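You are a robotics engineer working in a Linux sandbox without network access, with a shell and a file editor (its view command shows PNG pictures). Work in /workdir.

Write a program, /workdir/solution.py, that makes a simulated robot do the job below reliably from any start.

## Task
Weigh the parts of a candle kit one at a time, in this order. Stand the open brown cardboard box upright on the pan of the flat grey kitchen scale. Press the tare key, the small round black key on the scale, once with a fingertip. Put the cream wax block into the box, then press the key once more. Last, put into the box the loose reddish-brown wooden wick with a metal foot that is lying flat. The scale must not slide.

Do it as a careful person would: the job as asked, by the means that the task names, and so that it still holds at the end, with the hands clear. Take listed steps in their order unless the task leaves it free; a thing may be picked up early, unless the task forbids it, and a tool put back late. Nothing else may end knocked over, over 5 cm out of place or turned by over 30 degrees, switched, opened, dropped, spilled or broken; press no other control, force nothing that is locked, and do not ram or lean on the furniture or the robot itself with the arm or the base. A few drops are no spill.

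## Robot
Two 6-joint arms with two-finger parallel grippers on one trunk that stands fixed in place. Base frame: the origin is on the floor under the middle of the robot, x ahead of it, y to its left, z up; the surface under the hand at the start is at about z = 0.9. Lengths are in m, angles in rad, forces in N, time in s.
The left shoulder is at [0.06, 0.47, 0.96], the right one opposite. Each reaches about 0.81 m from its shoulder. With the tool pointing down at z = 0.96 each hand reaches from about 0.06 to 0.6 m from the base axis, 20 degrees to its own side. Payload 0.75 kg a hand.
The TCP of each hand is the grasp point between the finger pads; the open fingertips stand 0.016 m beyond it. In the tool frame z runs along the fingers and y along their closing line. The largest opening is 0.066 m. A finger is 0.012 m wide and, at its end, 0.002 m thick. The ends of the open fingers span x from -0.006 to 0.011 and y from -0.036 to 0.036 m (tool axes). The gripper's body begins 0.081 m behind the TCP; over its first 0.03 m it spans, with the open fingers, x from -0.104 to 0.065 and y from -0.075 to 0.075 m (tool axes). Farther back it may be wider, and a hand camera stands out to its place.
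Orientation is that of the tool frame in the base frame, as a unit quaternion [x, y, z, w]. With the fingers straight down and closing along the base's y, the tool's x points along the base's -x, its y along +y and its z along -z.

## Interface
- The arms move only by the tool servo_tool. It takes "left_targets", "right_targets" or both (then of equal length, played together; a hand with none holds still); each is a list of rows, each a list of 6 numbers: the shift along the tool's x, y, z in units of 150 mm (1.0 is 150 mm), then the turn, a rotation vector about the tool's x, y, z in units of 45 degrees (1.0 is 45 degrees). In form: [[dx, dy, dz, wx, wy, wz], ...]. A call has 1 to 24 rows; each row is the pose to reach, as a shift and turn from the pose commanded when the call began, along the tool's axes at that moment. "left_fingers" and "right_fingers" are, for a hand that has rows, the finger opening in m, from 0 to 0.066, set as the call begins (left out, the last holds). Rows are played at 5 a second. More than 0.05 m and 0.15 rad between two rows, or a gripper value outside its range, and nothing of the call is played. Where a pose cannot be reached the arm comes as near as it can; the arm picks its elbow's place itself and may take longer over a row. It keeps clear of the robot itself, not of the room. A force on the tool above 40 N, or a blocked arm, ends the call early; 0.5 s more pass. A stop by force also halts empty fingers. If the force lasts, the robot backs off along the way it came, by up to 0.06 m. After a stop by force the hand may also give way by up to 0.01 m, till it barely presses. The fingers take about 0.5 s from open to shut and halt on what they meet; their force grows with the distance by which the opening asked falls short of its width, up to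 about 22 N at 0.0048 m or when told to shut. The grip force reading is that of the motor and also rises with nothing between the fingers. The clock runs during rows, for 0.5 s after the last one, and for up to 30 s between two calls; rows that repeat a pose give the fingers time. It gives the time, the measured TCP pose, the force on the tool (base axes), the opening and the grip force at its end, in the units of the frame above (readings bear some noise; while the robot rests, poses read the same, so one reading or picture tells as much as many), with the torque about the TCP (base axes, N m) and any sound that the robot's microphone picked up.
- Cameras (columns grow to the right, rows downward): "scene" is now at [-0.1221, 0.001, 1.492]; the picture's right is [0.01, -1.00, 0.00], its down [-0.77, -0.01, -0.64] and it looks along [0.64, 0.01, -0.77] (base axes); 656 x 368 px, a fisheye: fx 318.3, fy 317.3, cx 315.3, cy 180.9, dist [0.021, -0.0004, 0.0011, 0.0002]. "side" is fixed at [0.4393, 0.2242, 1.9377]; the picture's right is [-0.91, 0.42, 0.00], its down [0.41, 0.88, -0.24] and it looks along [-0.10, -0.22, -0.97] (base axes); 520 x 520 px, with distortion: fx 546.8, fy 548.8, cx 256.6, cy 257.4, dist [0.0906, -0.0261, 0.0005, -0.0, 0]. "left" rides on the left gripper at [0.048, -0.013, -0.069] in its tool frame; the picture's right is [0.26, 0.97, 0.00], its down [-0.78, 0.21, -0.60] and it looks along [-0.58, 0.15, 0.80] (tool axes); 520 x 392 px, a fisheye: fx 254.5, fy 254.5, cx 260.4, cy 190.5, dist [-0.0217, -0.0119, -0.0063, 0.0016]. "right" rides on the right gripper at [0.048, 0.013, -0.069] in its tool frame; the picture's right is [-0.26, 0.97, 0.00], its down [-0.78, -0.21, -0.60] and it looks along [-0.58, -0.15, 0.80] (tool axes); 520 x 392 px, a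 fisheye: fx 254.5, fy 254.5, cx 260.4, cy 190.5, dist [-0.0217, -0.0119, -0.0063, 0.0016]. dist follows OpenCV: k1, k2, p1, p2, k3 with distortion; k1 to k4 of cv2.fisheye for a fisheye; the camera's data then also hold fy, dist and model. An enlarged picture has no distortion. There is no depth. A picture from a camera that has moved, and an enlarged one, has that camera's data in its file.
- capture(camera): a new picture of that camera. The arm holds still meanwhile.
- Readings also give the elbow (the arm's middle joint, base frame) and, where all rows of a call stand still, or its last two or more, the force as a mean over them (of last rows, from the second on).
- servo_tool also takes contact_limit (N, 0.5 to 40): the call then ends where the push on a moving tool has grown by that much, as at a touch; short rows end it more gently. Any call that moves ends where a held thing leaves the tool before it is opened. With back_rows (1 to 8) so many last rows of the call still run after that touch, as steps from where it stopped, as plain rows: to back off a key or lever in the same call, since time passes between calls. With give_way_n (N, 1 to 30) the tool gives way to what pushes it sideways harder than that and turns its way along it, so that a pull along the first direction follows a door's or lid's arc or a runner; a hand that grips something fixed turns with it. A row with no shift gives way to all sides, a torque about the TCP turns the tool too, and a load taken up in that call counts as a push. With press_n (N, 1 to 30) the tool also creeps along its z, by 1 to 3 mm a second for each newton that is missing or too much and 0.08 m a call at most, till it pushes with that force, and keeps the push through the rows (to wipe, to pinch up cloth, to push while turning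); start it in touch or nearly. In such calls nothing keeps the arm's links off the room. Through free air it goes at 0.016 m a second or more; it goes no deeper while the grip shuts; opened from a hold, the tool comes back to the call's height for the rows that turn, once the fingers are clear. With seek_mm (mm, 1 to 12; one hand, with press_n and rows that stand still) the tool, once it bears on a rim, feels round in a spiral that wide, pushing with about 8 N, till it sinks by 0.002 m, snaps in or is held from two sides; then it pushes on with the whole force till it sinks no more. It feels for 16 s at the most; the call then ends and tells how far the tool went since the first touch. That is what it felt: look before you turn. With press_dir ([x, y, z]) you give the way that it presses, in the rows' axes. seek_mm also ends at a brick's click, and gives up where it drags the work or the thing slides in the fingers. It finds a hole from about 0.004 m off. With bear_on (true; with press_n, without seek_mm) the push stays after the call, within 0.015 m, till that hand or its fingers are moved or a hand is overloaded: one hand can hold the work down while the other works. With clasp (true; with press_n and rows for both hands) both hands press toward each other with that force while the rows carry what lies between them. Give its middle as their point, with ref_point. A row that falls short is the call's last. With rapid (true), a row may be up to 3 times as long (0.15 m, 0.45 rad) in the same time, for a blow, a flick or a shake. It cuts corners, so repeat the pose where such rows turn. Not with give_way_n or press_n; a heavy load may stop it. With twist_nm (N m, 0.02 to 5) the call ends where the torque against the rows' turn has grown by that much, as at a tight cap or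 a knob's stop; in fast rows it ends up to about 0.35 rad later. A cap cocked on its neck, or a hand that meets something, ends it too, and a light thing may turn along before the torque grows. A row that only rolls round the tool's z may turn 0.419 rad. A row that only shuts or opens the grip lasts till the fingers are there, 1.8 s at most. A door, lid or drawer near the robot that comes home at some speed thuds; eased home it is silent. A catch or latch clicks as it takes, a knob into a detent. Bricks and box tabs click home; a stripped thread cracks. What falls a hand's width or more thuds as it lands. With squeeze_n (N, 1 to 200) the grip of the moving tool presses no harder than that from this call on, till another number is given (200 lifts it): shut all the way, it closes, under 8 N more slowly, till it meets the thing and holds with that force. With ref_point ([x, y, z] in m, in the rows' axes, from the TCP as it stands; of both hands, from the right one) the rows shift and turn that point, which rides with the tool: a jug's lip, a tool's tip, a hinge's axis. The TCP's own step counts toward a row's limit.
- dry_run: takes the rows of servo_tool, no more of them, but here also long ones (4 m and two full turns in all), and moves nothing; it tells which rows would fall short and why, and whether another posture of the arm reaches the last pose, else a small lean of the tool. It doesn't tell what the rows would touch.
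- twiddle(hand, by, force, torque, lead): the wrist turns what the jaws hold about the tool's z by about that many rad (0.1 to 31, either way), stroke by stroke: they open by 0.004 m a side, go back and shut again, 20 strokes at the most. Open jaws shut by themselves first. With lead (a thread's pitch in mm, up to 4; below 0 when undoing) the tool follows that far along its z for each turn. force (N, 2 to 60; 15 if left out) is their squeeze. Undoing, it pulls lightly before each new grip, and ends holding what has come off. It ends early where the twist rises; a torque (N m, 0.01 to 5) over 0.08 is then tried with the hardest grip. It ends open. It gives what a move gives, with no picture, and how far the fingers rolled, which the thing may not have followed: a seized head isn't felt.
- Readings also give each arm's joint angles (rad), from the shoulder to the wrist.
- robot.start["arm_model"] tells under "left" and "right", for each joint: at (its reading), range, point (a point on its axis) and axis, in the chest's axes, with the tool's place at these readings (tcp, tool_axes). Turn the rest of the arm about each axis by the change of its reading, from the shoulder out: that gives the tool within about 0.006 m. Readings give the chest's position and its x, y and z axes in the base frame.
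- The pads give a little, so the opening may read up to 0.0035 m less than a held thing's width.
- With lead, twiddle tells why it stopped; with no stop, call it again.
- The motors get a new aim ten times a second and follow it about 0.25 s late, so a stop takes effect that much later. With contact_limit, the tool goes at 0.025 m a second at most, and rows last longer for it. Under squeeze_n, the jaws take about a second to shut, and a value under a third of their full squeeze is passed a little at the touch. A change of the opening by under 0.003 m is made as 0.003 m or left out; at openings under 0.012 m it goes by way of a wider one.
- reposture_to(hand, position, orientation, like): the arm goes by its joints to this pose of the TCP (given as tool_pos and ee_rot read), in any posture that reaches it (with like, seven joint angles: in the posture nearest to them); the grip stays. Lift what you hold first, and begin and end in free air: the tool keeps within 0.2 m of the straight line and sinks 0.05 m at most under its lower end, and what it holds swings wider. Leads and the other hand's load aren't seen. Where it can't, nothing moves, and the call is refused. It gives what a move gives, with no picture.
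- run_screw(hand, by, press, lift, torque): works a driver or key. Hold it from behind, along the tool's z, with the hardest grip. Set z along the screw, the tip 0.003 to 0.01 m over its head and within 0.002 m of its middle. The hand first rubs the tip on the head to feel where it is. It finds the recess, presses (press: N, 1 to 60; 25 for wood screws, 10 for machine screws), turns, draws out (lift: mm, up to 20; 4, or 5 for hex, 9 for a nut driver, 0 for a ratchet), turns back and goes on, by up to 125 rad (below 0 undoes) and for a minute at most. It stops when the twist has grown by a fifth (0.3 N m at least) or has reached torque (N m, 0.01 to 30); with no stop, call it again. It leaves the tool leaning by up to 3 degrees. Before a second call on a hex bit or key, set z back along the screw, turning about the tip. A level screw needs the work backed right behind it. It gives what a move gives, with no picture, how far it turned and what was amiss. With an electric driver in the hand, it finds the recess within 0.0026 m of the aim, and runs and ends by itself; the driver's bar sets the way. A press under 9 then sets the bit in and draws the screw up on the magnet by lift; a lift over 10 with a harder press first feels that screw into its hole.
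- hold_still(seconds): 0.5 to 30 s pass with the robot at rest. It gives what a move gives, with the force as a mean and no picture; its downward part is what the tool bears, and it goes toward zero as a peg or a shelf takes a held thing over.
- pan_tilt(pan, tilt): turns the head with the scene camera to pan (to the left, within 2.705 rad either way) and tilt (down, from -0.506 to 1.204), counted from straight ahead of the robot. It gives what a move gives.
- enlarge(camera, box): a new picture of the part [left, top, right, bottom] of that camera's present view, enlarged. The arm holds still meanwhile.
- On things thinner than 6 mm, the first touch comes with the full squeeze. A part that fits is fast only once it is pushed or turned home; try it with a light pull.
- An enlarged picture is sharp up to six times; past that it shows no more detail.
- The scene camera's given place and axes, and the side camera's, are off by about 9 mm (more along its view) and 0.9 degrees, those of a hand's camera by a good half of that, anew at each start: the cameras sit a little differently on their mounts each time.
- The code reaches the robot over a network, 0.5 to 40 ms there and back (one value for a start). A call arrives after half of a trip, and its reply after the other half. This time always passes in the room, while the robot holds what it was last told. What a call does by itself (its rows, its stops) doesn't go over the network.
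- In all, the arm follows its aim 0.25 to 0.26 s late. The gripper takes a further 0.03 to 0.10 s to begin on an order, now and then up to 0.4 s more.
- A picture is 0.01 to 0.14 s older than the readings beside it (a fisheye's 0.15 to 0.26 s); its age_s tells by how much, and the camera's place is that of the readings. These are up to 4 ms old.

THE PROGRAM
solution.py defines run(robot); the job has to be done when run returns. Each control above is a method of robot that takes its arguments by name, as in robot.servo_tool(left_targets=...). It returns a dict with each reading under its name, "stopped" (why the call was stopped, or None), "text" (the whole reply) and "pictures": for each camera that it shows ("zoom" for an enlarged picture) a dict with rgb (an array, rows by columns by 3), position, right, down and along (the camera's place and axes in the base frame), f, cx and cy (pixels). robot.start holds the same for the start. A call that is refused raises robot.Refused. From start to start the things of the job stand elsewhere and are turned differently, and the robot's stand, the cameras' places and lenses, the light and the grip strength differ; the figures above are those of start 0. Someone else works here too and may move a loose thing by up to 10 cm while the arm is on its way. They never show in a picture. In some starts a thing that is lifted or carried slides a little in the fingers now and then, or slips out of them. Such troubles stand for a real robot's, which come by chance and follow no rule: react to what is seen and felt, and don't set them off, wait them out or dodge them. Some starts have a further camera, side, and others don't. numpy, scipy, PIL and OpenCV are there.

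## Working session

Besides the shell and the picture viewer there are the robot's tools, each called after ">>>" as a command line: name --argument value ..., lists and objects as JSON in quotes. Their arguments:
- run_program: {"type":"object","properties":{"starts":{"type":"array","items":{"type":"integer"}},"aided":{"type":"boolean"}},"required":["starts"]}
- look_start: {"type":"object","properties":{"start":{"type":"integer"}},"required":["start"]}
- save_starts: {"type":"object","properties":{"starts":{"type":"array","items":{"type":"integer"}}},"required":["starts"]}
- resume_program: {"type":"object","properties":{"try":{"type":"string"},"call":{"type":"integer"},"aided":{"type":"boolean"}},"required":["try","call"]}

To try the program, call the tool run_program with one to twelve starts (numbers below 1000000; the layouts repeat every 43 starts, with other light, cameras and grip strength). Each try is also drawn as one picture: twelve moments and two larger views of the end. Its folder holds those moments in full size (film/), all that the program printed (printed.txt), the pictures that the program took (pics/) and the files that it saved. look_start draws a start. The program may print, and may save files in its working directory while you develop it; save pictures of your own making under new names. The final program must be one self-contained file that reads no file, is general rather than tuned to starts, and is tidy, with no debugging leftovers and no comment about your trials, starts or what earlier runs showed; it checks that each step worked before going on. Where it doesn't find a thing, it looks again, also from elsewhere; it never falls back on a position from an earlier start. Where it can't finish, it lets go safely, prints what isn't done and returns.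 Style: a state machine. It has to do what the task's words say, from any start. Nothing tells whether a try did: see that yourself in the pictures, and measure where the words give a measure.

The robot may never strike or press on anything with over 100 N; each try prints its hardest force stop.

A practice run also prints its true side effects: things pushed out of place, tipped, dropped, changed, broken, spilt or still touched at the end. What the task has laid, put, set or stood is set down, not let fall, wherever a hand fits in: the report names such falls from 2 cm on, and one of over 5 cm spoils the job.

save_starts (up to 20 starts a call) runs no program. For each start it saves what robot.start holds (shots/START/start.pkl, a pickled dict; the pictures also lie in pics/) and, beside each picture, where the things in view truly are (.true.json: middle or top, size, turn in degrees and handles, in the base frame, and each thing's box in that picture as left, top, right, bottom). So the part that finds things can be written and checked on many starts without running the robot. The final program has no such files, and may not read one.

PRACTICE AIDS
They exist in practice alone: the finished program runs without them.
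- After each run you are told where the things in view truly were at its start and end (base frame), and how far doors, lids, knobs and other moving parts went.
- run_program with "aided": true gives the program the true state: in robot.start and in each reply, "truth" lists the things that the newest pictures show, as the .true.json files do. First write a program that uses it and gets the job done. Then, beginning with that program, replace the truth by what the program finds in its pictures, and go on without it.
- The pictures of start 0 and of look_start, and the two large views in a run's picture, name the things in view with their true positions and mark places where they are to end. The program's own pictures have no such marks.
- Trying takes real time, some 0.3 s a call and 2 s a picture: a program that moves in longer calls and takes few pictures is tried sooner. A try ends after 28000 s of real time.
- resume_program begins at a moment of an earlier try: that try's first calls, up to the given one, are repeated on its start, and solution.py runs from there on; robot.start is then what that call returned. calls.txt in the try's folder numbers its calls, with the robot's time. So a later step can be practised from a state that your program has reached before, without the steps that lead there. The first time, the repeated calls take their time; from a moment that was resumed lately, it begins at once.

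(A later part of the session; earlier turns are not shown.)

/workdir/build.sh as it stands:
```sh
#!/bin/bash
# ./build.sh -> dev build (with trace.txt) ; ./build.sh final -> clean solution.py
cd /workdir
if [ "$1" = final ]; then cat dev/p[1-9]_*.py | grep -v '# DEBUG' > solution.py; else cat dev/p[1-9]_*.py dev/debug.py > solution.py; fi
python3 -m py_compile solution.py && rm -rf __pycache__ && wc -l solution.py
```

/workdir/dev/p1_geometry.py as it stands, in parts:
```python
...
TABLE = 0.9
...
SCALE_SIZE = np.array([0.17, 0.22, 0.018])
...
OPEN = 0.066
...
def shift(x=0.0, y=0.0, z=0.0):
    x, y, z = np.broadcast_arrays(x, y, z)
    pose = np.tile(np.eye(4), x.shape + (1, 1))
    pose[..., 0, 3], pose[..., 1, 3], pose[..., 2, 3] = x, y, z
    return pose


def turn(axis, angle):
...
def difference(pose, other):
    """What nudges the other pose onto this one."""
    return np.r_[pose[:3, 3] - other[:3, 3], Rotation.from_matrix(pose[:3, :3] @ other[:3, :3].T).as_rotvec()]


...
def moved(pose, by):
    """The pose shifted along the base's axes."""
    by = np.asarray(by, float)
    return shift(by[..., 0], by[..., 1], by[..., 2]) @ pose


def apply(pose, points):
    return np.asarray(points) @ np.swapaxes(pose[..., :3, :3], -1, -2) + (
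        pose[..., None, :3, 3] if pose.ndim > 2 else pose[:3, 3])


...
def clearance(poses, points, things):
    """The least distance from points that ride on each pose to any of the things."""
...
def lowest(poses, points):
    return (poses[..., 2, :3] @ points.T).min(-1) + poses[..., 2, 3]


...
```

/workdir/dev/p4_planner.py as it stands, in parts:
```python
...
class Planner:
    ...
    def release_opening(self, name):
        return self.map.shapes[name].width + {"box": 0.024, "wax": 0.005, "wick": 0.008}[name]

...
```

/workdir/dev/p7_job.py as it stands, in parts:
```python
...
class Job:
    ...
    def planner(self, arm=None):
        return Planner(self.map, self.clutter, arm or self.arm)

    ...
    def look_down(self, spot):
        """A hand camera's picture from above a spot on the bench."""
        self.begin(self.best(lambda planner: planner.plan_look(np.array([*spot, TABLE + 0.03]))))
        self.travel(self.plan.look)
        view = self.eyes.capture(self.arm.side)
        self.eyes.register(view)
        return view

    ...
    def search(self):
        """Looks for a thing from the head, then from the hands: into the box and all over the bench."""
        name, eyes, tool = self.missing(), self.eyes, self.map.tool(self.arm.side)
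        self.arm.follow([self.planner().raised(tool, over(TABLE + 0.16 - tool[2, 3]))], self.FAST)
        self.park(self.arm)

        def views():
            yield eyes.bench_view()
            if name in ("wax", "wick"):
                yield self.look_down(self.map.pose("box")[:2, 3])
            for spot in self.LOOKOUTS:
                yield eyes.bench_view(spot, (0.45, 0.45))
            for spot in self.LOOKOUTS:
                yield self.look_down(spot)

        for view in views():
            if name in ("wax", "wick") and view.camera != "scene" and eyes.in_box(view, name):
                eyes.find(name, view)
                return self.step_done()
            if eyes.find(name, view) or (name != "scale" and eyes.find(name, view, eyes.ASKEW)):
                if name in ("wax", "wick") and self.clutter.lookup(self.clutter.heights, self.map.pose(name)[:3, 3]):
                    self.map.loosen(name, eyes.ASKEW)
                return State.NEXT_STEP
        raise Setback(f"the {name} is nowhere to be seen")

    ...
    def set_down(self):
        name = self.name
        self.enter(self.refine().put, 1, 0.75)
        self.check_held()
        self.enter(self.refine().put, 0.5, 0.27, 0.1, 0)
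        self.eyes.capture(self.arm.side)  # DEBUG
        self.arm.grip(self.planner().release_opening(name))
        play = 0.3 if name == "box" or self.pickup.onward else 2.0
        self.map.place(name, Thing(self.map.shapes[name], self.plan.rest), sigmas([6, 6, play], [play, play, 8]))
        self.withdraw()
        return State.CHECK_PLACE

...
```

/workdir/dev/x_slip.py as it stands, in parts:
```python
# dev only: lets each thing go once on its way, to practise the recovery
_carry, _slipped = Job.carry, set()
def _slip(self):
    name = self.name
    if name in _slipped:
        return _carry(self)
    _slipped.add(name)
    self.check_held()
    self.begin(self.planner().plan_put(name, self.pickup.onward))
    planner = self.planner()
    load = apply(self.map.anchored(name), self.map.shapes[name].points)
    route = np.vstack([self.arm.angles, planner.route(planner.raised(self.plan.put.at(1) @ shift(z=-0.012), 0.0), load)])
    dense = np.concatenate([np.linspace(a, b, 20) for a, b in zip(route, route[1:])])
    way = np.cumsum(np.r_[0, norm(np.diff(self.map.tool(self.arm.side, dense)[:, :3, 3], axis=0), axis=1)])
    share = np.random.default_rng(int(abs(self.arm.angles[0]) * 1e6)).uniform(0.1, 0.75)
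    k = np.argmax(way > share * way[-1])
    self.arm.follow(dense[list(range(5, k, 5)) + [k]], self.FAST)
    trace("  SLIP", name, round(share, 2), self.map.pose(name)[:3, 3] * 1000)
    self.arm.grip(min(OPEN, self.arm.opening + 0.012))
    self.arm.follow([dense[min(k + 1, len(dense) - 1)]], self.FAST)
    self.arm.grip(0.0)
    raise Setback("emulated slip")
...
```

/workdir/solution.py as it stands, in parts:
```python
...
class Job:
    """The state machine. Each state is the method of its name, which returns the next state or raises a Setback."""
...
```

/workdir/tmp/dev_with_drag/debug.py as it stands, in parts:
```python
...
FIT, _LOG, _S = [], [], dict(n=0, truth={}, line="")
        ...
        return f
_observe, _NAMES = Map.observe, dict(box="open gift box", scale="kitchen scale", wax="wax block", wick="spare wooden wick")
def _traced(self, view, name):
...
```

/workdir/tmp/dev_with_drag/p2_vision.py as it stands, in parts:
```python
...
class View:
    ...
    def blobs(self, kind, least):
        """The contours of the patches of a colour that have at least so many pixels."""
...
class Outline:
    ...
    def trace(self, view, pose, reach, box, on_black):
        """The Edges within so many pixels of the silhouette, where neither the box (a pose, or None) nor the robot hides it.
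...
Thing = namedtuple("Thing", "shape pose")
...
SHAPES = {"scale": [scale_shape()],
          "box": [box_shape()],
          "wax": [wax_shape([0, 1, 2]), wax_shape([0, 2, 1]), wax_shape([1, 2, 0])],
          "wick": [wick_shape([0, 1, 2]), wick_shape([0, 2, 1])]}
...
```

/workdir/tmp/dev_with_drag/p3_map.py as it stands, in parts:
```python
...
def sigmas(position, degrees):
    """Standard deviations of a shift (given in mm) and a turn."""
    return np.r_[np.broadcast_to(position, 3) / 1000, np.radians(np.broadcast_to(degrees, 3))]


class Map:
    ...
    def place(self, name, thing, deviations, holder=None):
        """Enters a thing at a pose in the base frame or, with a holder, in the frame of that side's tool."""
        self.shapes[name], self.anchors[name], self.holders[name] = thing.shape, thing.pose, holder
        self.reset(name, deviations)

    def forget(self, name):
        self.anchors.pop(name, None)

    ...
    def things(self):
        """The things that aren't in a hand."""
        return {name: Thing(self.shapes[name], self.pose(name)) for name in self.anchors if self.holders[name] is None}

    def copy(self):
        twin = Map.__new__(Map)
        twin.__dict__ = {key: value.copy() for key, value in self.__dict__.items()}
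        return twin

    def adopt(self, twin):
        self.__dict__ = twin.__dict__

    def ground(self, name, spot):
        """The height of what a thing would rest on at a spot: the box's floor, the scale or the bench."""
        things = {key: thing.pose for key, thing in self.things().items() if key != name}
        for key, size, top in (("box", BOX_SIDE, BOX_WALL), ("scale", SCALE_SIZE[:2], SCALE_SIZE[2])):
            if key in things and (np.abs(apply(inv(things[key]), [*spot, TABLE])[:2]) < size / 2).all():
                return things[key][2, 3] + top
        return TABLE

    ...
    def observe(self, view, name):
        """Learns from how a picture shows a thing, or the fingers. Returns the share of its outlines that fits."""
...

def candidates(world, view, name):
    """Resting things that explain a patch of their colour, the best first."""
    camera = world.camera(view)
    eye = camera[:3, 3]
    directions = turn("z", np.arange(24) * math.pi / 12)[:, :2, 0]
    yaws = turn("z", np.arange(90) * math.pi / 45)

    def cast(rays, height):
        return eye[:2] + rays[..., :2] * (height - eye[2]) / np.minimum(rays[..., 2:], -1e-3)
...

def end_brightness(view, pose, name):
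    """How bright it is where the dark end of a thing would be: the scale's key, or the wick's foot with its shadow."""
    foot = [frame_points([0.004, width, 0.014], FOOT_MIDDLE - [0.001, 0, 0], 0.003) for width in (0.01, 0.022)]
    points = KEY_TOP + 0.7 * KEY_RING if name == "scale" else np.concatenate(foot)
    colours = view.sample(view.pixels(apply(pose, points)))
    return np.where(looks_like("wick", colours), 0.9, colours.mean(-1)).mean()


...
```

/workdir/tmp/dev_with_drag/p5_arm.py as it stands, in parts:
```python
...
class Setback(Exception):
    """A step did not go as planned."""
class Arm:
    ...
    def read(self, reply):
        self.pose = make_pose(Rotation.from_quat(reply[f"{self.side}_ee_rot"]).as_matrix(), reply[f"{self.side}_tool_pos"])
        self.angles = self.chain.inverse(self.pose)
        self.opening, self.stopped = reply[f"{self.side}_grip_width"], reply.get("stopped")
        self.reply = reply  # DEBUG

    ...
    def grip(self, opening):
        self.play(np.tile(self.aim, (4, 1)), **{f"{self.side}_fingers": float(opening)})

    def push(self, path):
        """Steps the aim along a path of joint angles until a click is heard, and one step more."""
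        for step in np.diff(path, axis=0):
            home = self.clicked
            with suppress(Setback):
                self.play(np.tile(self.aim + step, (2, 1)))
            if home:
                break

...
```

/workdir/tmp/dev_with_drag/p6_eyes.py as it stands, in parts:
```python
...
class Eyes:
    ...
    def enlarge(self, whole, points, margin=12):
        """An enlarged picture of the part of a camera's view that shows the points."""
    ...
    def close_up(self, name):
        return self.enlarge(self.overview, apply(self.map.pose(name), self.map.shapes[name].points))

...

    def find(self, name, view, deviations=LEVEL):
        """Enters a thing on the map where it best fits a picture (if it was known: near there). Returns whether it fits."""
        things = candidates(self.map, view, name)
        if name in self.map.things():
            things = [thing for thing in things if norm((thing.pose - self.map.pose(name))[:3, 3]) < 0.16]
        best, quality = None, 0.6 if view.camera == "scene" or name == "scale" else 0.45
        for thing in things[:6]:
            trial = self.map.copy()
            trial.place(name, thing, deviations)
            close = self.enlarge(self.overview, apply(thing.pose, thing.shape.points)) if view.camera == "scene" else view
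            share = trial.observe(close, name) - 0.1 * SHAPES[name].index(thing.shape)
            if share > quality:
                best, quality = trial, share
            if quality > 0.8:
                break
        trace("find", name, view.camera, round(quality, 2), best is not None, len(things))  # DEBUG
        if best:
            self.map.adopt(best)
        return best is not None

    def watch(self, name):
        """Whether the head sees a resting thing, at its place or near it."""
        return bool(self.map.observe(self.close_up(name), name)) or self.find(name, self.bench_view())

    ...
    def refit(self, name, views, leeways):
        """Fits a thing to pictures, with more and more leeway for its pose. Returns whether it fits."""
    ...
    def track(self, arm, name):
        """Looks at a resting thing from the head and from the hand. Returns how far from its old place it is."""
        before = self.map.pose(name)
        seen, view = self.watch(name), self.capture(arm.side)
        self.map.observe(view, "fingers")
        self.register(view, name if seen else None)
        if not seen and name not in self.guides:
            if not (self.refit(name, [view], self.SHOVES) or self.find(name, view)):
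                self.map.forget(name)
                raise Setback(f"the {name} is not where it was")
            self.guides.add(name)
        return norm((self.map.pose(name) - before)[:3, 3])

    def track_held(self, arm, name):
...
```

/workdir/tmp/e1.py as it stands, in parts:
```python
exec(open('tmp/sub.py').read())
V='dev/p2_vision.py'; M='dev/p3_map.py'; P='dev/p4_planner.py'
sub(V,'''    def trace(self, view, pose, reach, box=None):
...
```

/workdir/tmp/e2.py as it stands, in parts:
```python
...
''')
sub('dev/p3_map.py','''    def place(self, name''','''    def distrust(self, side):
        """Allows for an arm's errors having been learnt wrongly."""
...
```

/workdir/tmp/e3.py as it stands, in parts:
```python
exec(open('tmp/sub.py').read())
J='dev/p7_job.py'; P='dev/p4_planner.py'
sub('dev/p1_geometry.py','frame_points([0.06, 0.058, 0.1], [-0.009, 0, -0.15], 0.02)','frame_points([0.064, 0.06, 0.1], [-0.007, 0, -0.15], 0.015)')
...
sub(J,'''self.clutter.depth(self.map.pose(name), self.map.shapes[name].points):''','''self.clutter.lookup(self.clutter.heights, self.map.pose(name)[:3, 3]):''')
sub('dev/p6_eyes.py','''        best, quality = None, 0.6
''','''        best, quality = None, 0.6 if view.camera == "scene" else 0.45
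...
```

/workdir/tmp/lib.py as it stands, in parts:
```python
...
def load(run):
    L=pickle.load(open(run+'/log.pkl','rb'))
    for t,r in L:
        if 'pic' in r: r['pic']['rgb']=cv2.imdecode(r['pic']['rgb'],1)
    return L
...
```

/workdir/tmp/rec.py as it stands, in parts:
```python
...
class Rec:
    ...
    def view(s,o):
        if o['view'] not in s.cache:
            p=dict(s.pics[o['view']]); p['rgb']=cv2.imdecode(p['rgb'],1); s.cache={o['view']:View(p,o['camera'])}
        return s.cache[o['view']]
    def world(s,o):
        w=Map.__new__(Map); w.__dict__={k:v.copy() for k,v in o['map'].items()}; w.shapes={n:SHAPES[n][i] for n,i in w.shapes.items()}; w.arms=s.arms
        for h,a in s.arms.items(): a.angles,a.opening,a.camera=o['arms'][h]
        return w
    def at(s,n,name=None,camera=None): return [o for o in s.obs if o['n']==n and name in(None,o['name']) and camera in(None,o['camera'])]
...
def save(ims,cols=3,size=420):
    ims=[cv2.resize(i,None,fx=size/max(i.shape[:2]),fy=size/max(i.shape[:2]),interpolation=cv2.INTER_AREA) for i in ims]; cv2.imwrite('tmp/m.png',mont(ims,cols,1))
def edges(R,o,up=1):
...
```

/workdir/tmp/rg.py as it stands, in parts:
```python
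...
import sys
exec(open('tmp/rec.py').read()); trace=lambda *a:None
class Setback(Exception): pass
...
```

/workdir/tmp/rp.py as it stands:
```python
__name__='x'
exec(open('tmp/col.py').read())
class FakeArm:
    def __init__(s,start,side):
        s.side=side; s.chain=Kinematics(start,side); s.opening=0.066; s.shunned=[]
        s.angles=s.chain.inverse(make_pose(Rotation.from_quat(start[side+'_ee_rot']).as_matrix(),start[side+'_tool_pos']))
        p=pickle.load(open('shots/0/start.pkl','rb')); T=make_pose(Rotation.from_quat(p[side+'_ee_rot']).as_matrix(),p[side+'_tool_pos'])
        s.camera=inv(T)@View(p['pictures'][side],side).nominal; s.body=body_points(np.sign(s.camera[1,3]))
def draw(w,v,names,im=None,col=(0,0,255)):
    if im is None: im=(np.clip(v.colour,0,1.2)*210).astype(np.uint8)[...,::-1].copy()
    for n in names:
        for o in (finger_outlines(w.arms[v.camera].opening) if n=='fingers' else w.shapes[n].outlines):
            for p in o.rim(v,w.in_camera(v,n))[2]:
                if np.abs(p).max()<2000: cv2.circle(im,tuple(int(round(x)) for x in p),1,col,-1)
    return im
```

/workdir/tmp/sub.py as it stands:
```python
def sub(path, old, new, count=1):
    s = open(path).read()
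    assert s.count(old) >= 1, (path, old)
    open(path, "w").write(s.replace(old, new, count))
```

```bash
cd /workdir; cat > /tmp/a.py <<'EOF'
exec(open('tmp/rec.py').read())
def raw(R,n):
    o=[o for o in R.obs if o['n']==n][0]; v=R.view(o); im=(np.clip(v.colour,0,1.2)*210).astype(np.uint8)[...,::-1].copy(); cv2.putText(im,str(n),(5,20),0,0.6,(0,200,255),2); return im
R=Rec('runs/026_start125'); ims=[edges(R,R.at(123,'wax')[0]),raw(R,127)]
ns=sorted({o['n'] for o in R.obs if o['camera']!='scene' and 140<o['n']<160}); ims.append(raw(R,ns[0]))
R=Rec('runs/026_start133'); ims+=[edges(R,R.at(124,'wax')[0]),raw(R,125),raw(R,130)]
save(ims,3,440)
EOF
python3 /tmp/a.py; r=132; n=$(grep -n "SLIP wax" runs/026_start$r/trace.txt | cut -d: -f1); sed -n "$((n-2)),$((n+75))p" runs/026_start$r/trace.txt | grep -v "^find\|glide" | cut -c1-150
```

```text
  box on pan [10.2  7.1] 0.7261689218103773
  plan right cost 18.8 put tilt 55 fall 31 -0.005 -0.022 0.005 -0.135 -0.998 -0.149 -0.28
  SLIP wax 0.7 [ 607.9 -117.8 1071.4]
SETBACK emulated slip 
== RECOVER wax
== CARRY wax
  MOVED 125 open gift box [1. 5. 0.] tilt 0
  MOVED 125 wax block [  1. 112. -47.] tilt 180
    #126 right: box 1.00 | shift 2
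  held False 0.0
SETBACK the wax is not in the hand 
== RECOVER wax
== NEXT_STEP wax
== SEARCH wax
    #129 scene: wax 0.99 e[-1,2,0] |
== NEXT_STEP wax
  box on pan [10.2  7. ] 0.730096821263071
== APPROACH wax
  direct right cost 25.3 take tilt 12 put tilt 54 fall 32 1.028 -0.024 0.018 -0.102 -0.192 0.037 0.146 0.025 0.008 0.006 1.541 1. -0.25 -0.278 onward 
  plan right cost 25.3 take tilt 12 put tilt 54 fall 32 1.028 -0.024 0.018 -0.102 -0.192 0.037 0.146 0.025 0.008 0.006 1.541 1. -0.25 -0.278
    #132 scene: wax 1.00 e[-1,2,0] |
    #133 right: fingers 0.90 |
    #133 right: wax 1.00 | wick 1.00 | shift 3
== GRASP wax
  refined right cost 25.0 take tilt 12 put tilt 54 fall 32 1.015 -0.024 0.018 -0.107 -0.186 0.035 0.201 0.025 0.008 0.006 1.568 0.999 -0.25 -0.278
    #135 scene: wax 0.98 e[-2,2,0] |
    #136 right: fingers 1.00 |
    #136 right: wax 1.00 | shift 1
  refined right cost 24.7 take tilt 12 put tilt 54 fall 32 1.018 -0.024 0.018 -0.106 -0.182 0.02 0.208 0.025 0.008 0.006 1.594 0.998 -0.233 -0.281
  width 0.052 32.9
== CARRY wax
  MOVED 143 wax block [-9. -9. 50.] tilt 180
    #144 right: wick 1.00 | shift 0
    #144 right: wax 0.76 e[-1,1,2] tilt 0/180 |
    #144 scene: wax 0.70 e[-2,2,0] tilt 0/180 |
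  held True 0.052
    #145 scene: box 0.00[[(38,160,160)],0,0.07] |
    #147 scene: box 1.00 e[-4,3,0] |
  goal True
  box on pan [5.6 7. ] 0.9417596037221212
  plan right cost 22.3 put tilt 55 fall 34 0.009 -0.026 0.002 0.012 1. -0.296 -0.28
  MOVED 150 wax block [  1. 154. 114.] tilt 121
    #151 right:  shift 0
    #151 scene: wax 0.49 e[-3,2,-1] tilt 59/121 |
  held True 0.052
    #152 scene: box 0.85 e[-3,3,0] |
  goal True
  box on pan [5.6 7.1] 0.8262353146127783
== SET_DOWN wax
  refined right cost 22.7 put tilt 55 fall 34 0.01 -0.027 0.002 0.003 1. -0.342 -0.276
  MOVED 156 wax block [ 21.  16. -36.] tilt 121
    #157 right:  shift 0
    #157 scene: wax 0.48 e[-3,3,0] tilt 59/121 |
  held True 0.052
    #158 scene: box 0.76 e[-3,2,0] |
  goal True
  box on pan [5.6 7.1] 0.7919396089819363
  refined right cost 23.0 put tilt 55 fall 34 0.01 -0.027 0.004 0.015 1. -0.326 -0.278
  MOVED 164 wax block [ 14.  22. -76.] tilt 121
== CHECK_PLACE wax
  MOVED 167 wax block [-19. -29.  89.] tilt 119
  MOVED 168 wax block [ 0.  0. -1.] tilt 119
```

View /workdir/tmp/m.png

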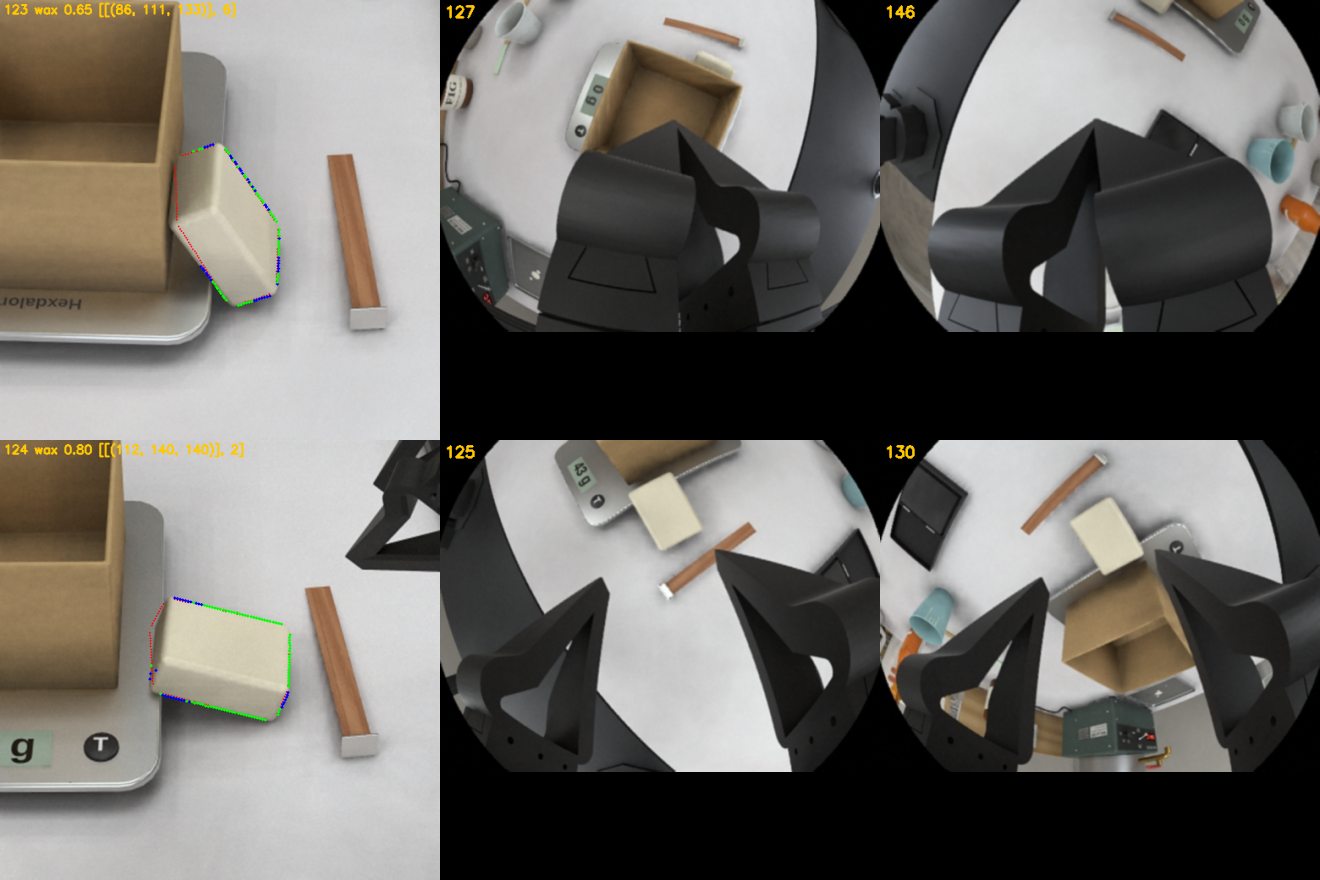

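```bash
cd /workdir; python3 - <<'EOF'
import pickle,numpy as np
def show(run,pred,before=2,after=2):
    s,m=pickle.load(open(run+'/moves.pkl','rb'))
    for j in [i for i,(a,r) in enumerate(m) if pred(a,r)]:
        for i in range(j-before,min(j+after+1,len(m))):
            a,r=m[i]; k=[x for x in a if 'targets' in x][0]; side=k.split('_')[0]
            print(run[5:],i,len(a[k]),r['time'],np.round(r[side+'_tool_pos'],3),a.get(side+'_fingers'),r[side+'_grip_width'],r[side+'_gripper_force'],(r.get('stopped') or '')[:30])
for r in('017_start123','017_start128'): show('runs/'+r,lambda a,r:'left the tool' in (r.get('stopped') or ''),3,0)
show('runs/026_start132',lambda a,r:abs(a.get('right_fingers',0)-.055)<1e-4,1,2)
import glob
out=[]
for run in sorted(glob.glob('runs/02[05]_*')):
    s,m=pickle.load(open(run+'/moves.pkl','rb'))
    for i,(a,r) in enumerate(m):
        for side in('left','right'):
            if abs(a.get(side+'_fingers',0)-.055)<1e-4: out.append((round(m[i-1][1][side+'_grip_width']*1e3,1),round(r[side+'_grip_width']*1e3,1),r[side+'_gripper_force']))
print(out)
EOF
grep -h "MOVED" runs/017_start12[38]/trace.txt | grep wax | head -12
```

```text
017_start123 43 15 172.0 [ 0.699 -0.248  0.948] None 0.0529 29.5 stopped in row 9 (right hand):
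017_start123 44 12 173.9 [ 0.697 -0.248  0.949] None 0.0529 29.2 stopped in row 7 (right hand):
017_start123 45 14 177.2 [ 0.693 -0.249  0.965] None 0.0529 29.0 
017_start123 46 24 184.7 [ 0.627 -0.393  1.034] None 0.0 22.6 stopped in row 12 (right hand)
017_start128 38 9 135.0 [ 0.511 -0.284  0.929] None 0.0661 0.0 
017_start128 39 4 136.5 [ 0.512 -0.284  0.929] 0.0 0.0493 30.6 
017_start128 40 14 139.8 [ 0.511 -0.283  0.974] None 0.0493 30.7 
017_start128 41 22 143.2 [ 0.512 -0.24   1.021] None 0.0 21.8 stopped in row 6 (right hand):
026_start132 87 9 415.2 [ 0.645 -0.026  0.992] None 0.0518 31.9 
026_start132 88 4 416.6 [ 0.645 -0.027  0.996] 0.055 0.0565 12.0 
026_start132 89 22 421.6 [ 0.623 -0.056  1.09 ] None 0.0565 12.1 
026_start132 90 4 423.6 [ 0.616 -0.062  1.086] None 0.0565 11.6 
[(49.0, 55.1, 0.2), (49.3, 55.2, 0.1), (49.5, 55.4, 0.0), (49.3, 55.0, 0.1), (49.2, 55.2, 0.0), (49.3, 55.4, 0.1), (49.1, 55.2, 0.1), (49.1, 55.2, 0.1), (49.0, 55.1, 0.1), (51.6, 54.8, 0.1), (49.1, 55.3, 0.0), (50.0, 55.0, 0.0), (49.6, 54.5, 0.2), (49.3, 55.2, 0.0), (52.5, 55.4, 0.0), (50.8, 54.7, 0.1), (49.3, 55.2, 0.0), (49.3, 55.3, 0.0), (50.4, 55.4, 0.0), (49.2, 55.4, 0.1), (49.1, 55.0, 0.0), (49.3, 55.3, 0.1)]
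  MOVED 80 wax block [-10.   5.  41.] tilt 0
  MOVED 85 wax block [ -33. -125.  -27.] tilt 0
  MOVED 75 wax block [-2.  0. 45.] tilt 0
  MOVED 80 wax block [  6.  -1. -45.] tilt 0
  MOVED 95 wax block [-4.  0. 44.] tilt 0
  MOVED 98 wax block [-36. 219.  97.] tilt 10
  MOVED 102 wax block [  7.  15. -37.] tilt 10
  MOVED 108 wax block [  7.  23. -75.] tilt 11
  MOVED 111 wax block [ 0.  1. -7.] tilt 0
```

```bash
cd /workdir
cat > /tmp/e.py <<'EOF'
exec(open('/workdir/tmp/sub.py').read())
M='dev/p3_map.py'; E='dev/p6_eyes.py'; A='dev/p5_arm.py'; J='dev/p7_job.py'; V='dev/p2_vision.py'
s=open(M).read()
a=s.index('def candidates('); b=s.index('def end_brightness(')
s=s[:a]+'''Guess = namedtuple("Guess", "misfit oddness askew thing")
# How things can lean that have come to rest on the scale's edge or against the box.
LEANS = {"wax": [turn(axis, angle) for axis in "xy" for angle in (0.3, 0.62)], "box": [turn("x", 0.18)],
         "wick": [turn("y", angle) for angle in (-0.22, 0.22)]}


def guesses(world, view, name):
    """Ways for a thing to rest that explain a patch of its colour, the best first."""
    camera = world.camera(view)
    eye = camera[:3, 3]
    directions = turn("z", np.arange(24) * math.pi / 12)[:, :2, 0]
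    yaws = turn("z", np.arange(90) * math.pi / 45)

    def cast(rays, height):
        return eye[:2] + rays[..., :2] * (height - eye[2]) / np.minimum(rays[..., 2:], -1e-3)

    def attitudes(rays):
        for rank, shape in enumerate(SHAPES[name]):
            rise = apply(shape.rest, shape.outlines[0].points)[:, 2].mean()
            spot = cast(rays, TABLE + SCALE_SIZE[2] + rise).mean(0)
            yield shape, shift(z=TABLE if name == "scale" else world.ground(name, spot)) @ shape.rest, rank, False
            if name != "scale" and "scale" in world.anchors:
                if clearance(shift(*spot, TABLE), np.zeros((1, 3)), [world.things()["scale"]]) < shape.points[:, 0].max():
                    for lean in LEANS[name]:
                        yield shape, shift(z=TABLE - lowest(lean, shape.points)) @ lean, 1.5, True

    found = []
    for contour in view.blobs(SHAPES[name][0].outlines[0].kind, 60):
        rays = view.rays(contour) @ camera[:3, :3].T
        for shape, attitude, oddness, askew in attitudes(rays):
            outline = shape.outlines[0]
            size, height = norm(np.ptp(outline.points, axis=0)), apply(attitude, outline.points)[:, 2].mean()
            patch = cast(rays, height)
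            middle = patch.mean(0)
            if not (0.15 < middle[0] < 0.9 and abs(middle[1]) < 0.8 and 0.4 < norm(np.ptp(patch, axis=0)) / size < 2):
                continue
            extent = (patch @ directions.T).max(0)
            poses = shift(*middle) @ yaws @ attitude
            for _ in range(4):
                shadow = cast(apply(poses, outline.points) - eye, height)
                misfit = extent - (shadow @ directions.T).max(1) - outline.rounding
                poses = moved(poses, np.pad(misfit @ directions / 12, ((0, 0), (0, 1))))
            scores = np.abs(misfit).mean(1) / size + 0.015 * oddness
            best = scores.argmin()
            if scores[best] < 0.1:
                both_ways = [poses[best], poses[(best + 45) % 90]] if name in ("scale", "wick") else [poses[best]]
                pose = min(both_ways, key=lambda pose: end_brightness(view, inv(camera) @ pose, name))
                found.append(Guess(scores[best], oddness, askew, Thing(shape, pose)))
    return sorted(found, key=lambda guess: guess.misfit)


'''+s[b:]
open(M,'w').write(s)
EOF
python3 /tmp/e.py; cat tmp/rp.py; grep -ln "candidates" tmp/*.py dev/*.py
```

```text
__name__='x'
exec(open('tmp/col.py').read())
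class FakeArm:
    def __init__(s,start,side):
        s.side=side; s.chain=Kinematics(start,side); s.opening=0.066; s.shunned=[]
        s.angles=s.chain.inverse(make_pose(Rotation.from_quat(start[side+'_ee_rot']).as_matrix(),start[side+'_tool_pos']))
        p=pickle.load(open('shots/0/start.pkl','rb')); T=make_pose(Rotation.from_quat(p[side+'_ee_rot']).as_matrix(),p[side+'_tool_pos'])
        s.camera=inv(T)@View(p['pictures'][side],side).nominal; s.body=body_points(np.sign(s.camera[1,3]))
def draw(w,v,names,im=None,col=(0,0,255)):
    if im is None: im=(np.clip(v.colour,0,1.2)*210).astype(np.uint8)[...,::-1].copy()
    for n in names:
        for o in (finger_outlines(w.arms[v.camera].opening) if n=='fingers' else w.shapes[n].outlines):
            for p in o.rim(v,w.in_camera(v,n))[2]:
                if np.abs(p).max()<2000: cv2.circle(im,tuple(int(round(x)) for x in p),1,col,-1)
    return im
tmp/l.py
dev/p6_eyes.py
```

```bash
cd /workdir; cat > /tmp/e.py <<'EOF'
exec(open('/workdir/tmp/sub.py').read())
M='dev/p3_map.py'; E='dev/p6_eyes.py'; A='dev/p5_arm.py'; J='dev/p7_job.py'; V='dev/p2_vision.py'
s=open(E).read()
a=s.index('    def find(self'); b=s.index('    def watch(self')
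s=s[:a]+'''    def find(self, name, view, askew=False):
        """Enters a thing on the map where it best fits a picture (if it was known: near there). Returns whether it fits."""
        found = guesses(self.map, view, name)
        if name in self.map.things():
            found = [guess for guess in found if norm((guess.thing.pose - self.map.pose(name))[:3, 3]) < 0.16]
        best, quality = None, 0.6 if view.camera == "scene" or name == "scale" else 0.45
        for guess in found[:8]:
            trial = self.map.copy()
            trial.place(name, guess.thing, self.ASKEW if askew or guess.askew else self.LEVEL)
            points = apply(guess.thing.pose, guess.thing.shape.points)
            share = trial.observe(self.enlarge(self.overview, points) if view.camera == "scene" else view, name)
            trace("    guess", round(guess.misfit, 3), guess.oddness, SHAPES[name].index(guess.thing.shape), round(share, 2))  # DEBUG
            if share - 0.06 * guess.oddness > quality:
                best, quality = trial, share - 0.06 * guess.oddness
            if quality > 0.85:
                break
        trace("find", name, view.camera, round(quality, 2), best is not None, len(found))  # DEBUG
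        if best:
            self.map.adopt(best)
        return best is not None

'''+s[b:]
open(E,'w').write(s)
sub(J,'eyes.find(name, view, eyes.ASKEW)','eyes.find(name, view, askew=True)')
EOF
python3 /tmp/e.py; cat > tmp/ask.py <<'EOF'
# python3 tmp/ask.py run n name : all guesses for the view recorded at call n
import sys; ARG=sys.argv[1:]
exec(open('tmp/rec.py').read())
LEVEL, ASKEW = sigmas([5, 5, 0.3], [0.3, 0.3, 4]), sigmas([11, 11, 8], [7, 7, 6])
ims=[]
for arg in ARG:
    run,n,name=arg.split(','); R=Rec('runs/'+run); o=[o for o in R.obs if o['n']==int(n)][-1]; w,v=R.world(o),R.view(o)
    if o['name']=='register':
        for k in('box','scale','wick'):
            if k!=name: w.observe(v,k)
    t=o['truth'].get(dict(wax='wax block',box='open gift box',wick='spare wooden wick')[name]); print(arg,t and (t['centre'],t['tilt']))
    res=[]
    for g in guesses(w,v,name)[:15]:
        tr=w.copy(); tr.place(name,g.thing,ASKEW if g.askew else LEVEL); FIT[:]=[]; sh=tr.observe(v,name); T=tr.pose(name)
        res.append((sh-.06*g.oddness,tr))
        print('  %.3f odd %.1f shape %d share %.2f'%(g.misfit,g.oddness,SHAPES[name].index(g.thing.shape),sh),((T[:3,3]-t['centre'])*1000).round() if t else '','tilt %.0f low %.0f'%(math.degrees(math.acos(min(1,T[2,2]))),(lowest(T,g.thing.shape.points)-TABLE)*1000),FIT)
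    if res: ims.append(draw(max(res,key=lambda r:r[0])[1],v,[name]))
save(ims,2,600)
EOF
python3 tmp/ask.py 026_start125,123,wax 026_start133,124,wax 026_start133,125,wax 026_start133,130,wax
```

```text
026_start125,123,wax ([0.422, -0.03, 0.938], 63)
  0.048 odd 1.5 shape 2 share 0.00 [ 4. -6.  3.] tilt 17 low 0 [[(48, 117, 129)], 16, 0.45]
  0.053 odd 1.5 shape 1 share 0.65 [ 5. -7.  1.] tilt 2 low 13 [[(87, 112, 134)], 10, 0.19]
  0.055 odd 1.0 shape 1 share 0.59 [ 18.  -7. -13.] tilt 0 low -0 [[(77, 110, 131)], 11, 0.26]
  0.060 odd 1.5 shape 2 share 0.81 [ 3. -7.  2.] tilt 27 low 3 [[(108, 113, 134)], 5, 0.15]
  0.060 odd 1.5 shape 2 share 0.81 [ 3. -7.  2.] tilt 27 low 2 [[(108, 113, 134)], 7, 0.14]
  0.064 odd 1.5 shape 1 share 0.65 [ 6. -7. -1.] tilt 2 low 11 [[(87, 111, 133)], 9, 0.23]
  0.065 odd 1.5 shape 1 share 0.64 [  8. -10.  -9.] tilt 36 low -9 [[(78, 122, 122)], 9, 0.44]
  0.067 odd 2.0 shape 2 share 0.00 [ 9. -6. -3.] tilt 0 low 0 [[(44, 120, 132)], 2, 0.29]
  0.069 odd 1.5 shape 2 share 0.00 [ 3. -5.  5.] tilt 36 low 0 [[(36, 126, 135)], 8, 1.2]
  0.078 odd 1.5 shape 1 share 0.51 [ 4. -6.  1.] tilt 12 low 6 [[(71, 104, 139)], 14, 0.22]
  0.087 odd 0.0 shape 0 share 0.00 [ 31.  -7. -24.] tilt 0 low 0 [[(46, 87, 135)], 20, 0.2]
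  0.088 odd 1.5 shape 0 share 0.00 [13. -6. -6.] tilt 36 low 0 [[(94, 100, 135)], 51, 0.17]
  0.090 odd 1.5 shape 0 share 0.69 [ 15. -11. -17.] tilt 58 low -17 [[(82, 119, 119)], 19, 0.31]
  0.092 odd 1.5 shape 0 share 0.00 [ 21.  -7. -14.] tilt 17 low 0 [[(35, 106, 144)], 4, 0.13]
  0.099 odd 1.5 shape 0 share 0.00 [ 24.  -7. -17.] tilt 17 low 0 [[(37, 109, 141)], 2, 0.17]
026_start133,124,wax ([0.435, -0.085, 0.924], 17)
  0.035 odd 1.5 shape 1 share 0.76 [ 6. -0. -6.] tilt 11 low -12 [[(106, 139, 139)], 8, 0.33]
  0.037 odd 0.0 shape 0 share 0.65 [ 11.   0. -10.] tilt 0 low -0 [[(91, 140, 140)], 2, 0.48]
  0.039 odd 1.0 shape 1 share 0.80 [1. 4. 1.] tilt 0 low -0 [[(112, 140, 140)], 3, 0.44]
  0.039 odd 1.5 shape 0 share 0.75 [0. 2. 1.] tilt 40 low -8 [[(104, 139, 139)], 6, 0.22]
  0.040 odd 1.5 shape 0 share 0.74 [10.  1. -9.] tilt 34 low -17 [[(103, 139, 139)], 13, 0.18]
  0.040 odd 1.5 shape 0 share 0.81 [ 14.   0. -13.] tilt 17 low -15 [[(112, 139, 139)], 8, 0.17]
  0.041 odd 1.5 shape 1 share 0.69 [ 4.  1. -3.] tilt 39 low -15 [[(97, 140, 140)], 7, 0.75]
  0.047 odd 1.5 shape 1 share 0.75 [-9.  3. 10.] tilt 12 low 2 [[(103, 138, 138)], 1, 0.19]
  0.062 odd 1.5 shape 1 share 0.73 [-13.   3.  14.] tilt 15 low 5 [[(102, 139, 139)], 15, 0.14]
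  0.068 odd 1.5 shape 0 share 0.81 [-2.  4.  5.] tilt 17 low 5 [[(114, 140, 140)], 12, 0.15]
  0.084 odd 2.0 shape 2 share 0.00 [-9.  6. 11.] tilt 0 low 0 [[(39, 126, 137)], 4, 0.18]
026_start133,125,wax ([0.435, -0.085, 0.924], 17)
  0.031 odd 1.5 shape 0 share 0.98 [ 2.  5. -2.] tilt 25 low -6 [[(55, 56, 56)], 4, 0.1]
  0.033 odd 1.5 shape 0 share 1.00 [ 3.  5. -3.] tilt 19 low -4 [[(56, 56, 56)], 0, 0.09]
  0.039 odd 0.0 shape 0 share 0.94 [  4.   8. -10.] tilt 0 low 0 [[(50, 53, 53)], 5, 0.19]
  0.049 odd 1.5 shape 0 share 1.00 [ 2.  4. -1.] tilt 13 low 1 [[(55, 55, 55)], 8, 0.17]
  0.051 odd 1.5 shape 0 share 0.83 [ 2.  4. -3.] tilt 45 low -13 [[(44, 53, 53)], 5, 0.25]
  0.089 odd 1.0 shape 1 share 0.00 [3. 3. 1.] tilt 0 low 0 [[(8, 46, 48)], 4, 1.72]
026_start133,130,wax ([0.435, -0.085, 0.924], 17)
  0.036 odd 1.5 shape 0 share 1.00 [ 4.  4. -1.] tilt 21 low -3 [[(56, 56, 56)], 6, 0.12]
  0.037 odd 1.5 shape 0 share 1.00 [ 4.  4. -2.] tilt 18 low -2 [[(56, 56, 56)], 0, 0.12]
  0.043 odd 0.0 shape 0 share 0.90 [  6.   8. -10.] tilt 0 low -0 [[(46, 51, 51)], 6, 0.29]
  0.053 odd 1.5 shape 0 share 0.96 [ 5.  3. -0.] tilt 22 low -5 [[(52, 54, 54)], 12, 0.19]
  0.053 odd 1.5 shape 0 share 0.96 [ 5.  4. -1.] tilt 21 low -5 [[(54, 56, 56)], 5, 0.19]
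  0.086 odd 1.0 shape 1 share 0.00 [4. 4. 1.] tilt 0 low 0 [[(9, 47, 50)], 2, 1.63]
```

```bash
cd /workdir; cat > /tmp/e.py <<'EOF'
exec(open('/workdir/tmp/sub.py').read())
M='dev/p3_map.py'; E='dev/p6_eyes.py'; A='dev/p5_arm.py'; J='dev/p7_job.py'; V='dev/p2_vision.py'
sub(E,'''    def find(self, name, view, askew=False):
        """Enters a thing on the map where it best fits a picture (if it was known: near there). Returns whether it fits."""''','''    def find(self, name, view, askew=False, more_views=()):
        """Enters a thing on the map where it best fits pictures (if it was known: near there). Returns whether it fits."""''')
sub(E,'''            share = trial.observe(self.enlarge(self.overview, points) if view.camera == "scene" else view, name)
''','''            close = self.enlarge(self.overview, points) if view.camera == "scene" else view
            share = np.mean([trial.observe(each, name) for each in (close, *more_views)])
''')
sub(E,'''        if not seen and name not in self.guides:
            if not (self.refit(name, [view], self.SHOVES) or self.find(name, view)):
                self.map.forget(name)
                raise Setback(f"the {name} is not where it was")
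            self.guides.add(name)
        return norm((self.map.pose(name) - before)[:3, 3])
''','''        if name not in self.guides:
            if seen:
                found = self.find(name, view, more_views=[self.close_up(name)])
            else:
                found = self.refit(name, [view], self.SHOVES) or self.find(name, view)
            if found:
                self.guides.add(name)
            elif not seen:
                self.map.forget(name)
                raise Setback(f"the {name} is not where it was")
        change = difference(self.map.pose(name), before)
        return max(norm(change[:3]), 0.03 * norm(change[3:]))
''')
sub(A,'''        self.opening, self.stopped = reply[f"{self.side}_grip_width"], reply.get("stopped")
''','''        self.opening, self.squeeze = reply[f"{self.side}_grip_width"], reply[f"{self.side}_gripper_force"]
        self.stopped = reply.get("stopped")
''')
sub(A,'''    def push(self, path):''','''    def let_go(self, opening):
        """Opens the fingers that far, and farther while something is jammed between them."""
        self.grip(opening)
        while self.squeeze > 2.5 and opening < OPEN:
            opening = min(OPEN, max(opening, self.opening) + 0.004)
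            self.grip(opening)

    def push(self, path):''')
sub(J,'''        self.arm.grip(self.planner().release_opening(name))
''','''        self.arm.let_go(self.planner().release_opening(name))
''')
EOF
python3 /tmp/e.py; python3 - <<'EOF'
import pickle,glob,numpy as np
# gripper force after every opening order
out={}
for run in sorted(glob.glob('/workdir/runs/02[056]_*')):
    s,m=pickle.load(open(run+'/moves.pkl','rb'))
    for i,(a,r) in enumerate(m):
        for side in('left','right'):
            f=a.get(side+'_fingers',0)
            if f>0: out.setdefault(round(f*1000),[]).append((r[side+'_gripper_force'],m[i+1][1][side+'_gripper_force']))
for k in sorted(out): print(k,len(out[k]),np.max(out[k],0))
EOF
```

```text
14 6 [0.1 0.1]
22 25 [0.2 0.1]
25 2 [0.2 0.1]
26 30 [0.2 0.2]
33 1 [0.2 0.1]
38 72 [31.9 32. ]
52 15 [0.2 0.1]
55 25 [12.  12.1]
61 4 [0.2 0.1]
62 1 [0.  0.2]
63 1 [0. 0.]
66 37 [0.2 0.2]
```

```bash
cd /workdir; python3 - <<'EOF'
s=open('dev/x_slip.py').read()
s=s.replace('_carry, _slipped = Job.carry, set()','_carry, _slipped, _SLIPS, _SHARES = Job.carry, Counter(), dict(box=1, wax=1, wick=1), (0.1, 0.75)')
s=s.replace('if name in _slipped:','if _slipped[name] >= _SLIPS[name] or self.pickup.onward:').replace('_slipped.add(name)','_slipped[name] += 1; self.visits.clear()').replace('uniform(0.1, 0.75)','uniform(*_SHARES)')
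open('dev/x_slip.py','w').write(s)
EOF
./build.sh; cat dev/x_slip.py >> solution.py; cat >> solution.py <<'EOF'
_SLIPS, _SHARES = dict(box=0, wax=4, wick=0), (0.45, 0.72)
Job.STEPS = [Job.STEPS[0], Job.STEPS[2]]
EOF
cat > tmp/ss.py <<'EOF'
# slips summary
import sys,re
for run in sys.argv[1:]:
    L=open(run+'/trace.txt').read().split('\n'); out=[]; on=False; want=False
    for i,l in enumerate(L):
        if l.startswith('  SLIP'): out.append(f'\n   L{i+1} SLIP {l.split()[1]}'); on=want=True
        if not on: continue
        if l.startswith('  MOVED') and (want or not any(x in l for x in('wax','wick'))):
            m=re.match(r'  MOVED \d+ (.*?) (\[.*\]) tilt (\d+)',l); v=[float(x) for x in m[2][1:-1].split()]
            if max(map(abs,v))>2.5: out.append(f'{m[1].split()[-1 if "box" in l else 0]}{[int(x) for x in v] if not want or "box" in l else ""}t{m[3]}'.replace(' ',''))
        if l.startswith('== SEARCH'): want=False; out.append('S')
        if l.startswith('find') and 'True' in l: out.append('f'+l.split()[2][0]+l.split()[3])
        if l.startswith('  plan') and 'take' in l: out.append('P'+l.split()[1][0]+l.split()[3]+'R'*('RELAY' in l)+'N'*('NUDGE' in l))
        if l.startswith('  width'): out.append('w'+l.split()[1])
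        if l.startswith('SETBACK') and 'emulated' not in l and not (want and 'not in the hand' in l): out.append(f'[L{i+1} {l[8:45].strip()}]')
        if l.startswith('  !!') and 'heard' not in l: out.append('stop' if 'passed its limit' in l else f'[L{i+1}{l[4:70]}]')
        if l.startswith(('== FINISH','== GIVE')): out.append(l[3:])
    print(run[5:],' '.join(out)[:900])
EOF
```

```text
1791 solution.py
```

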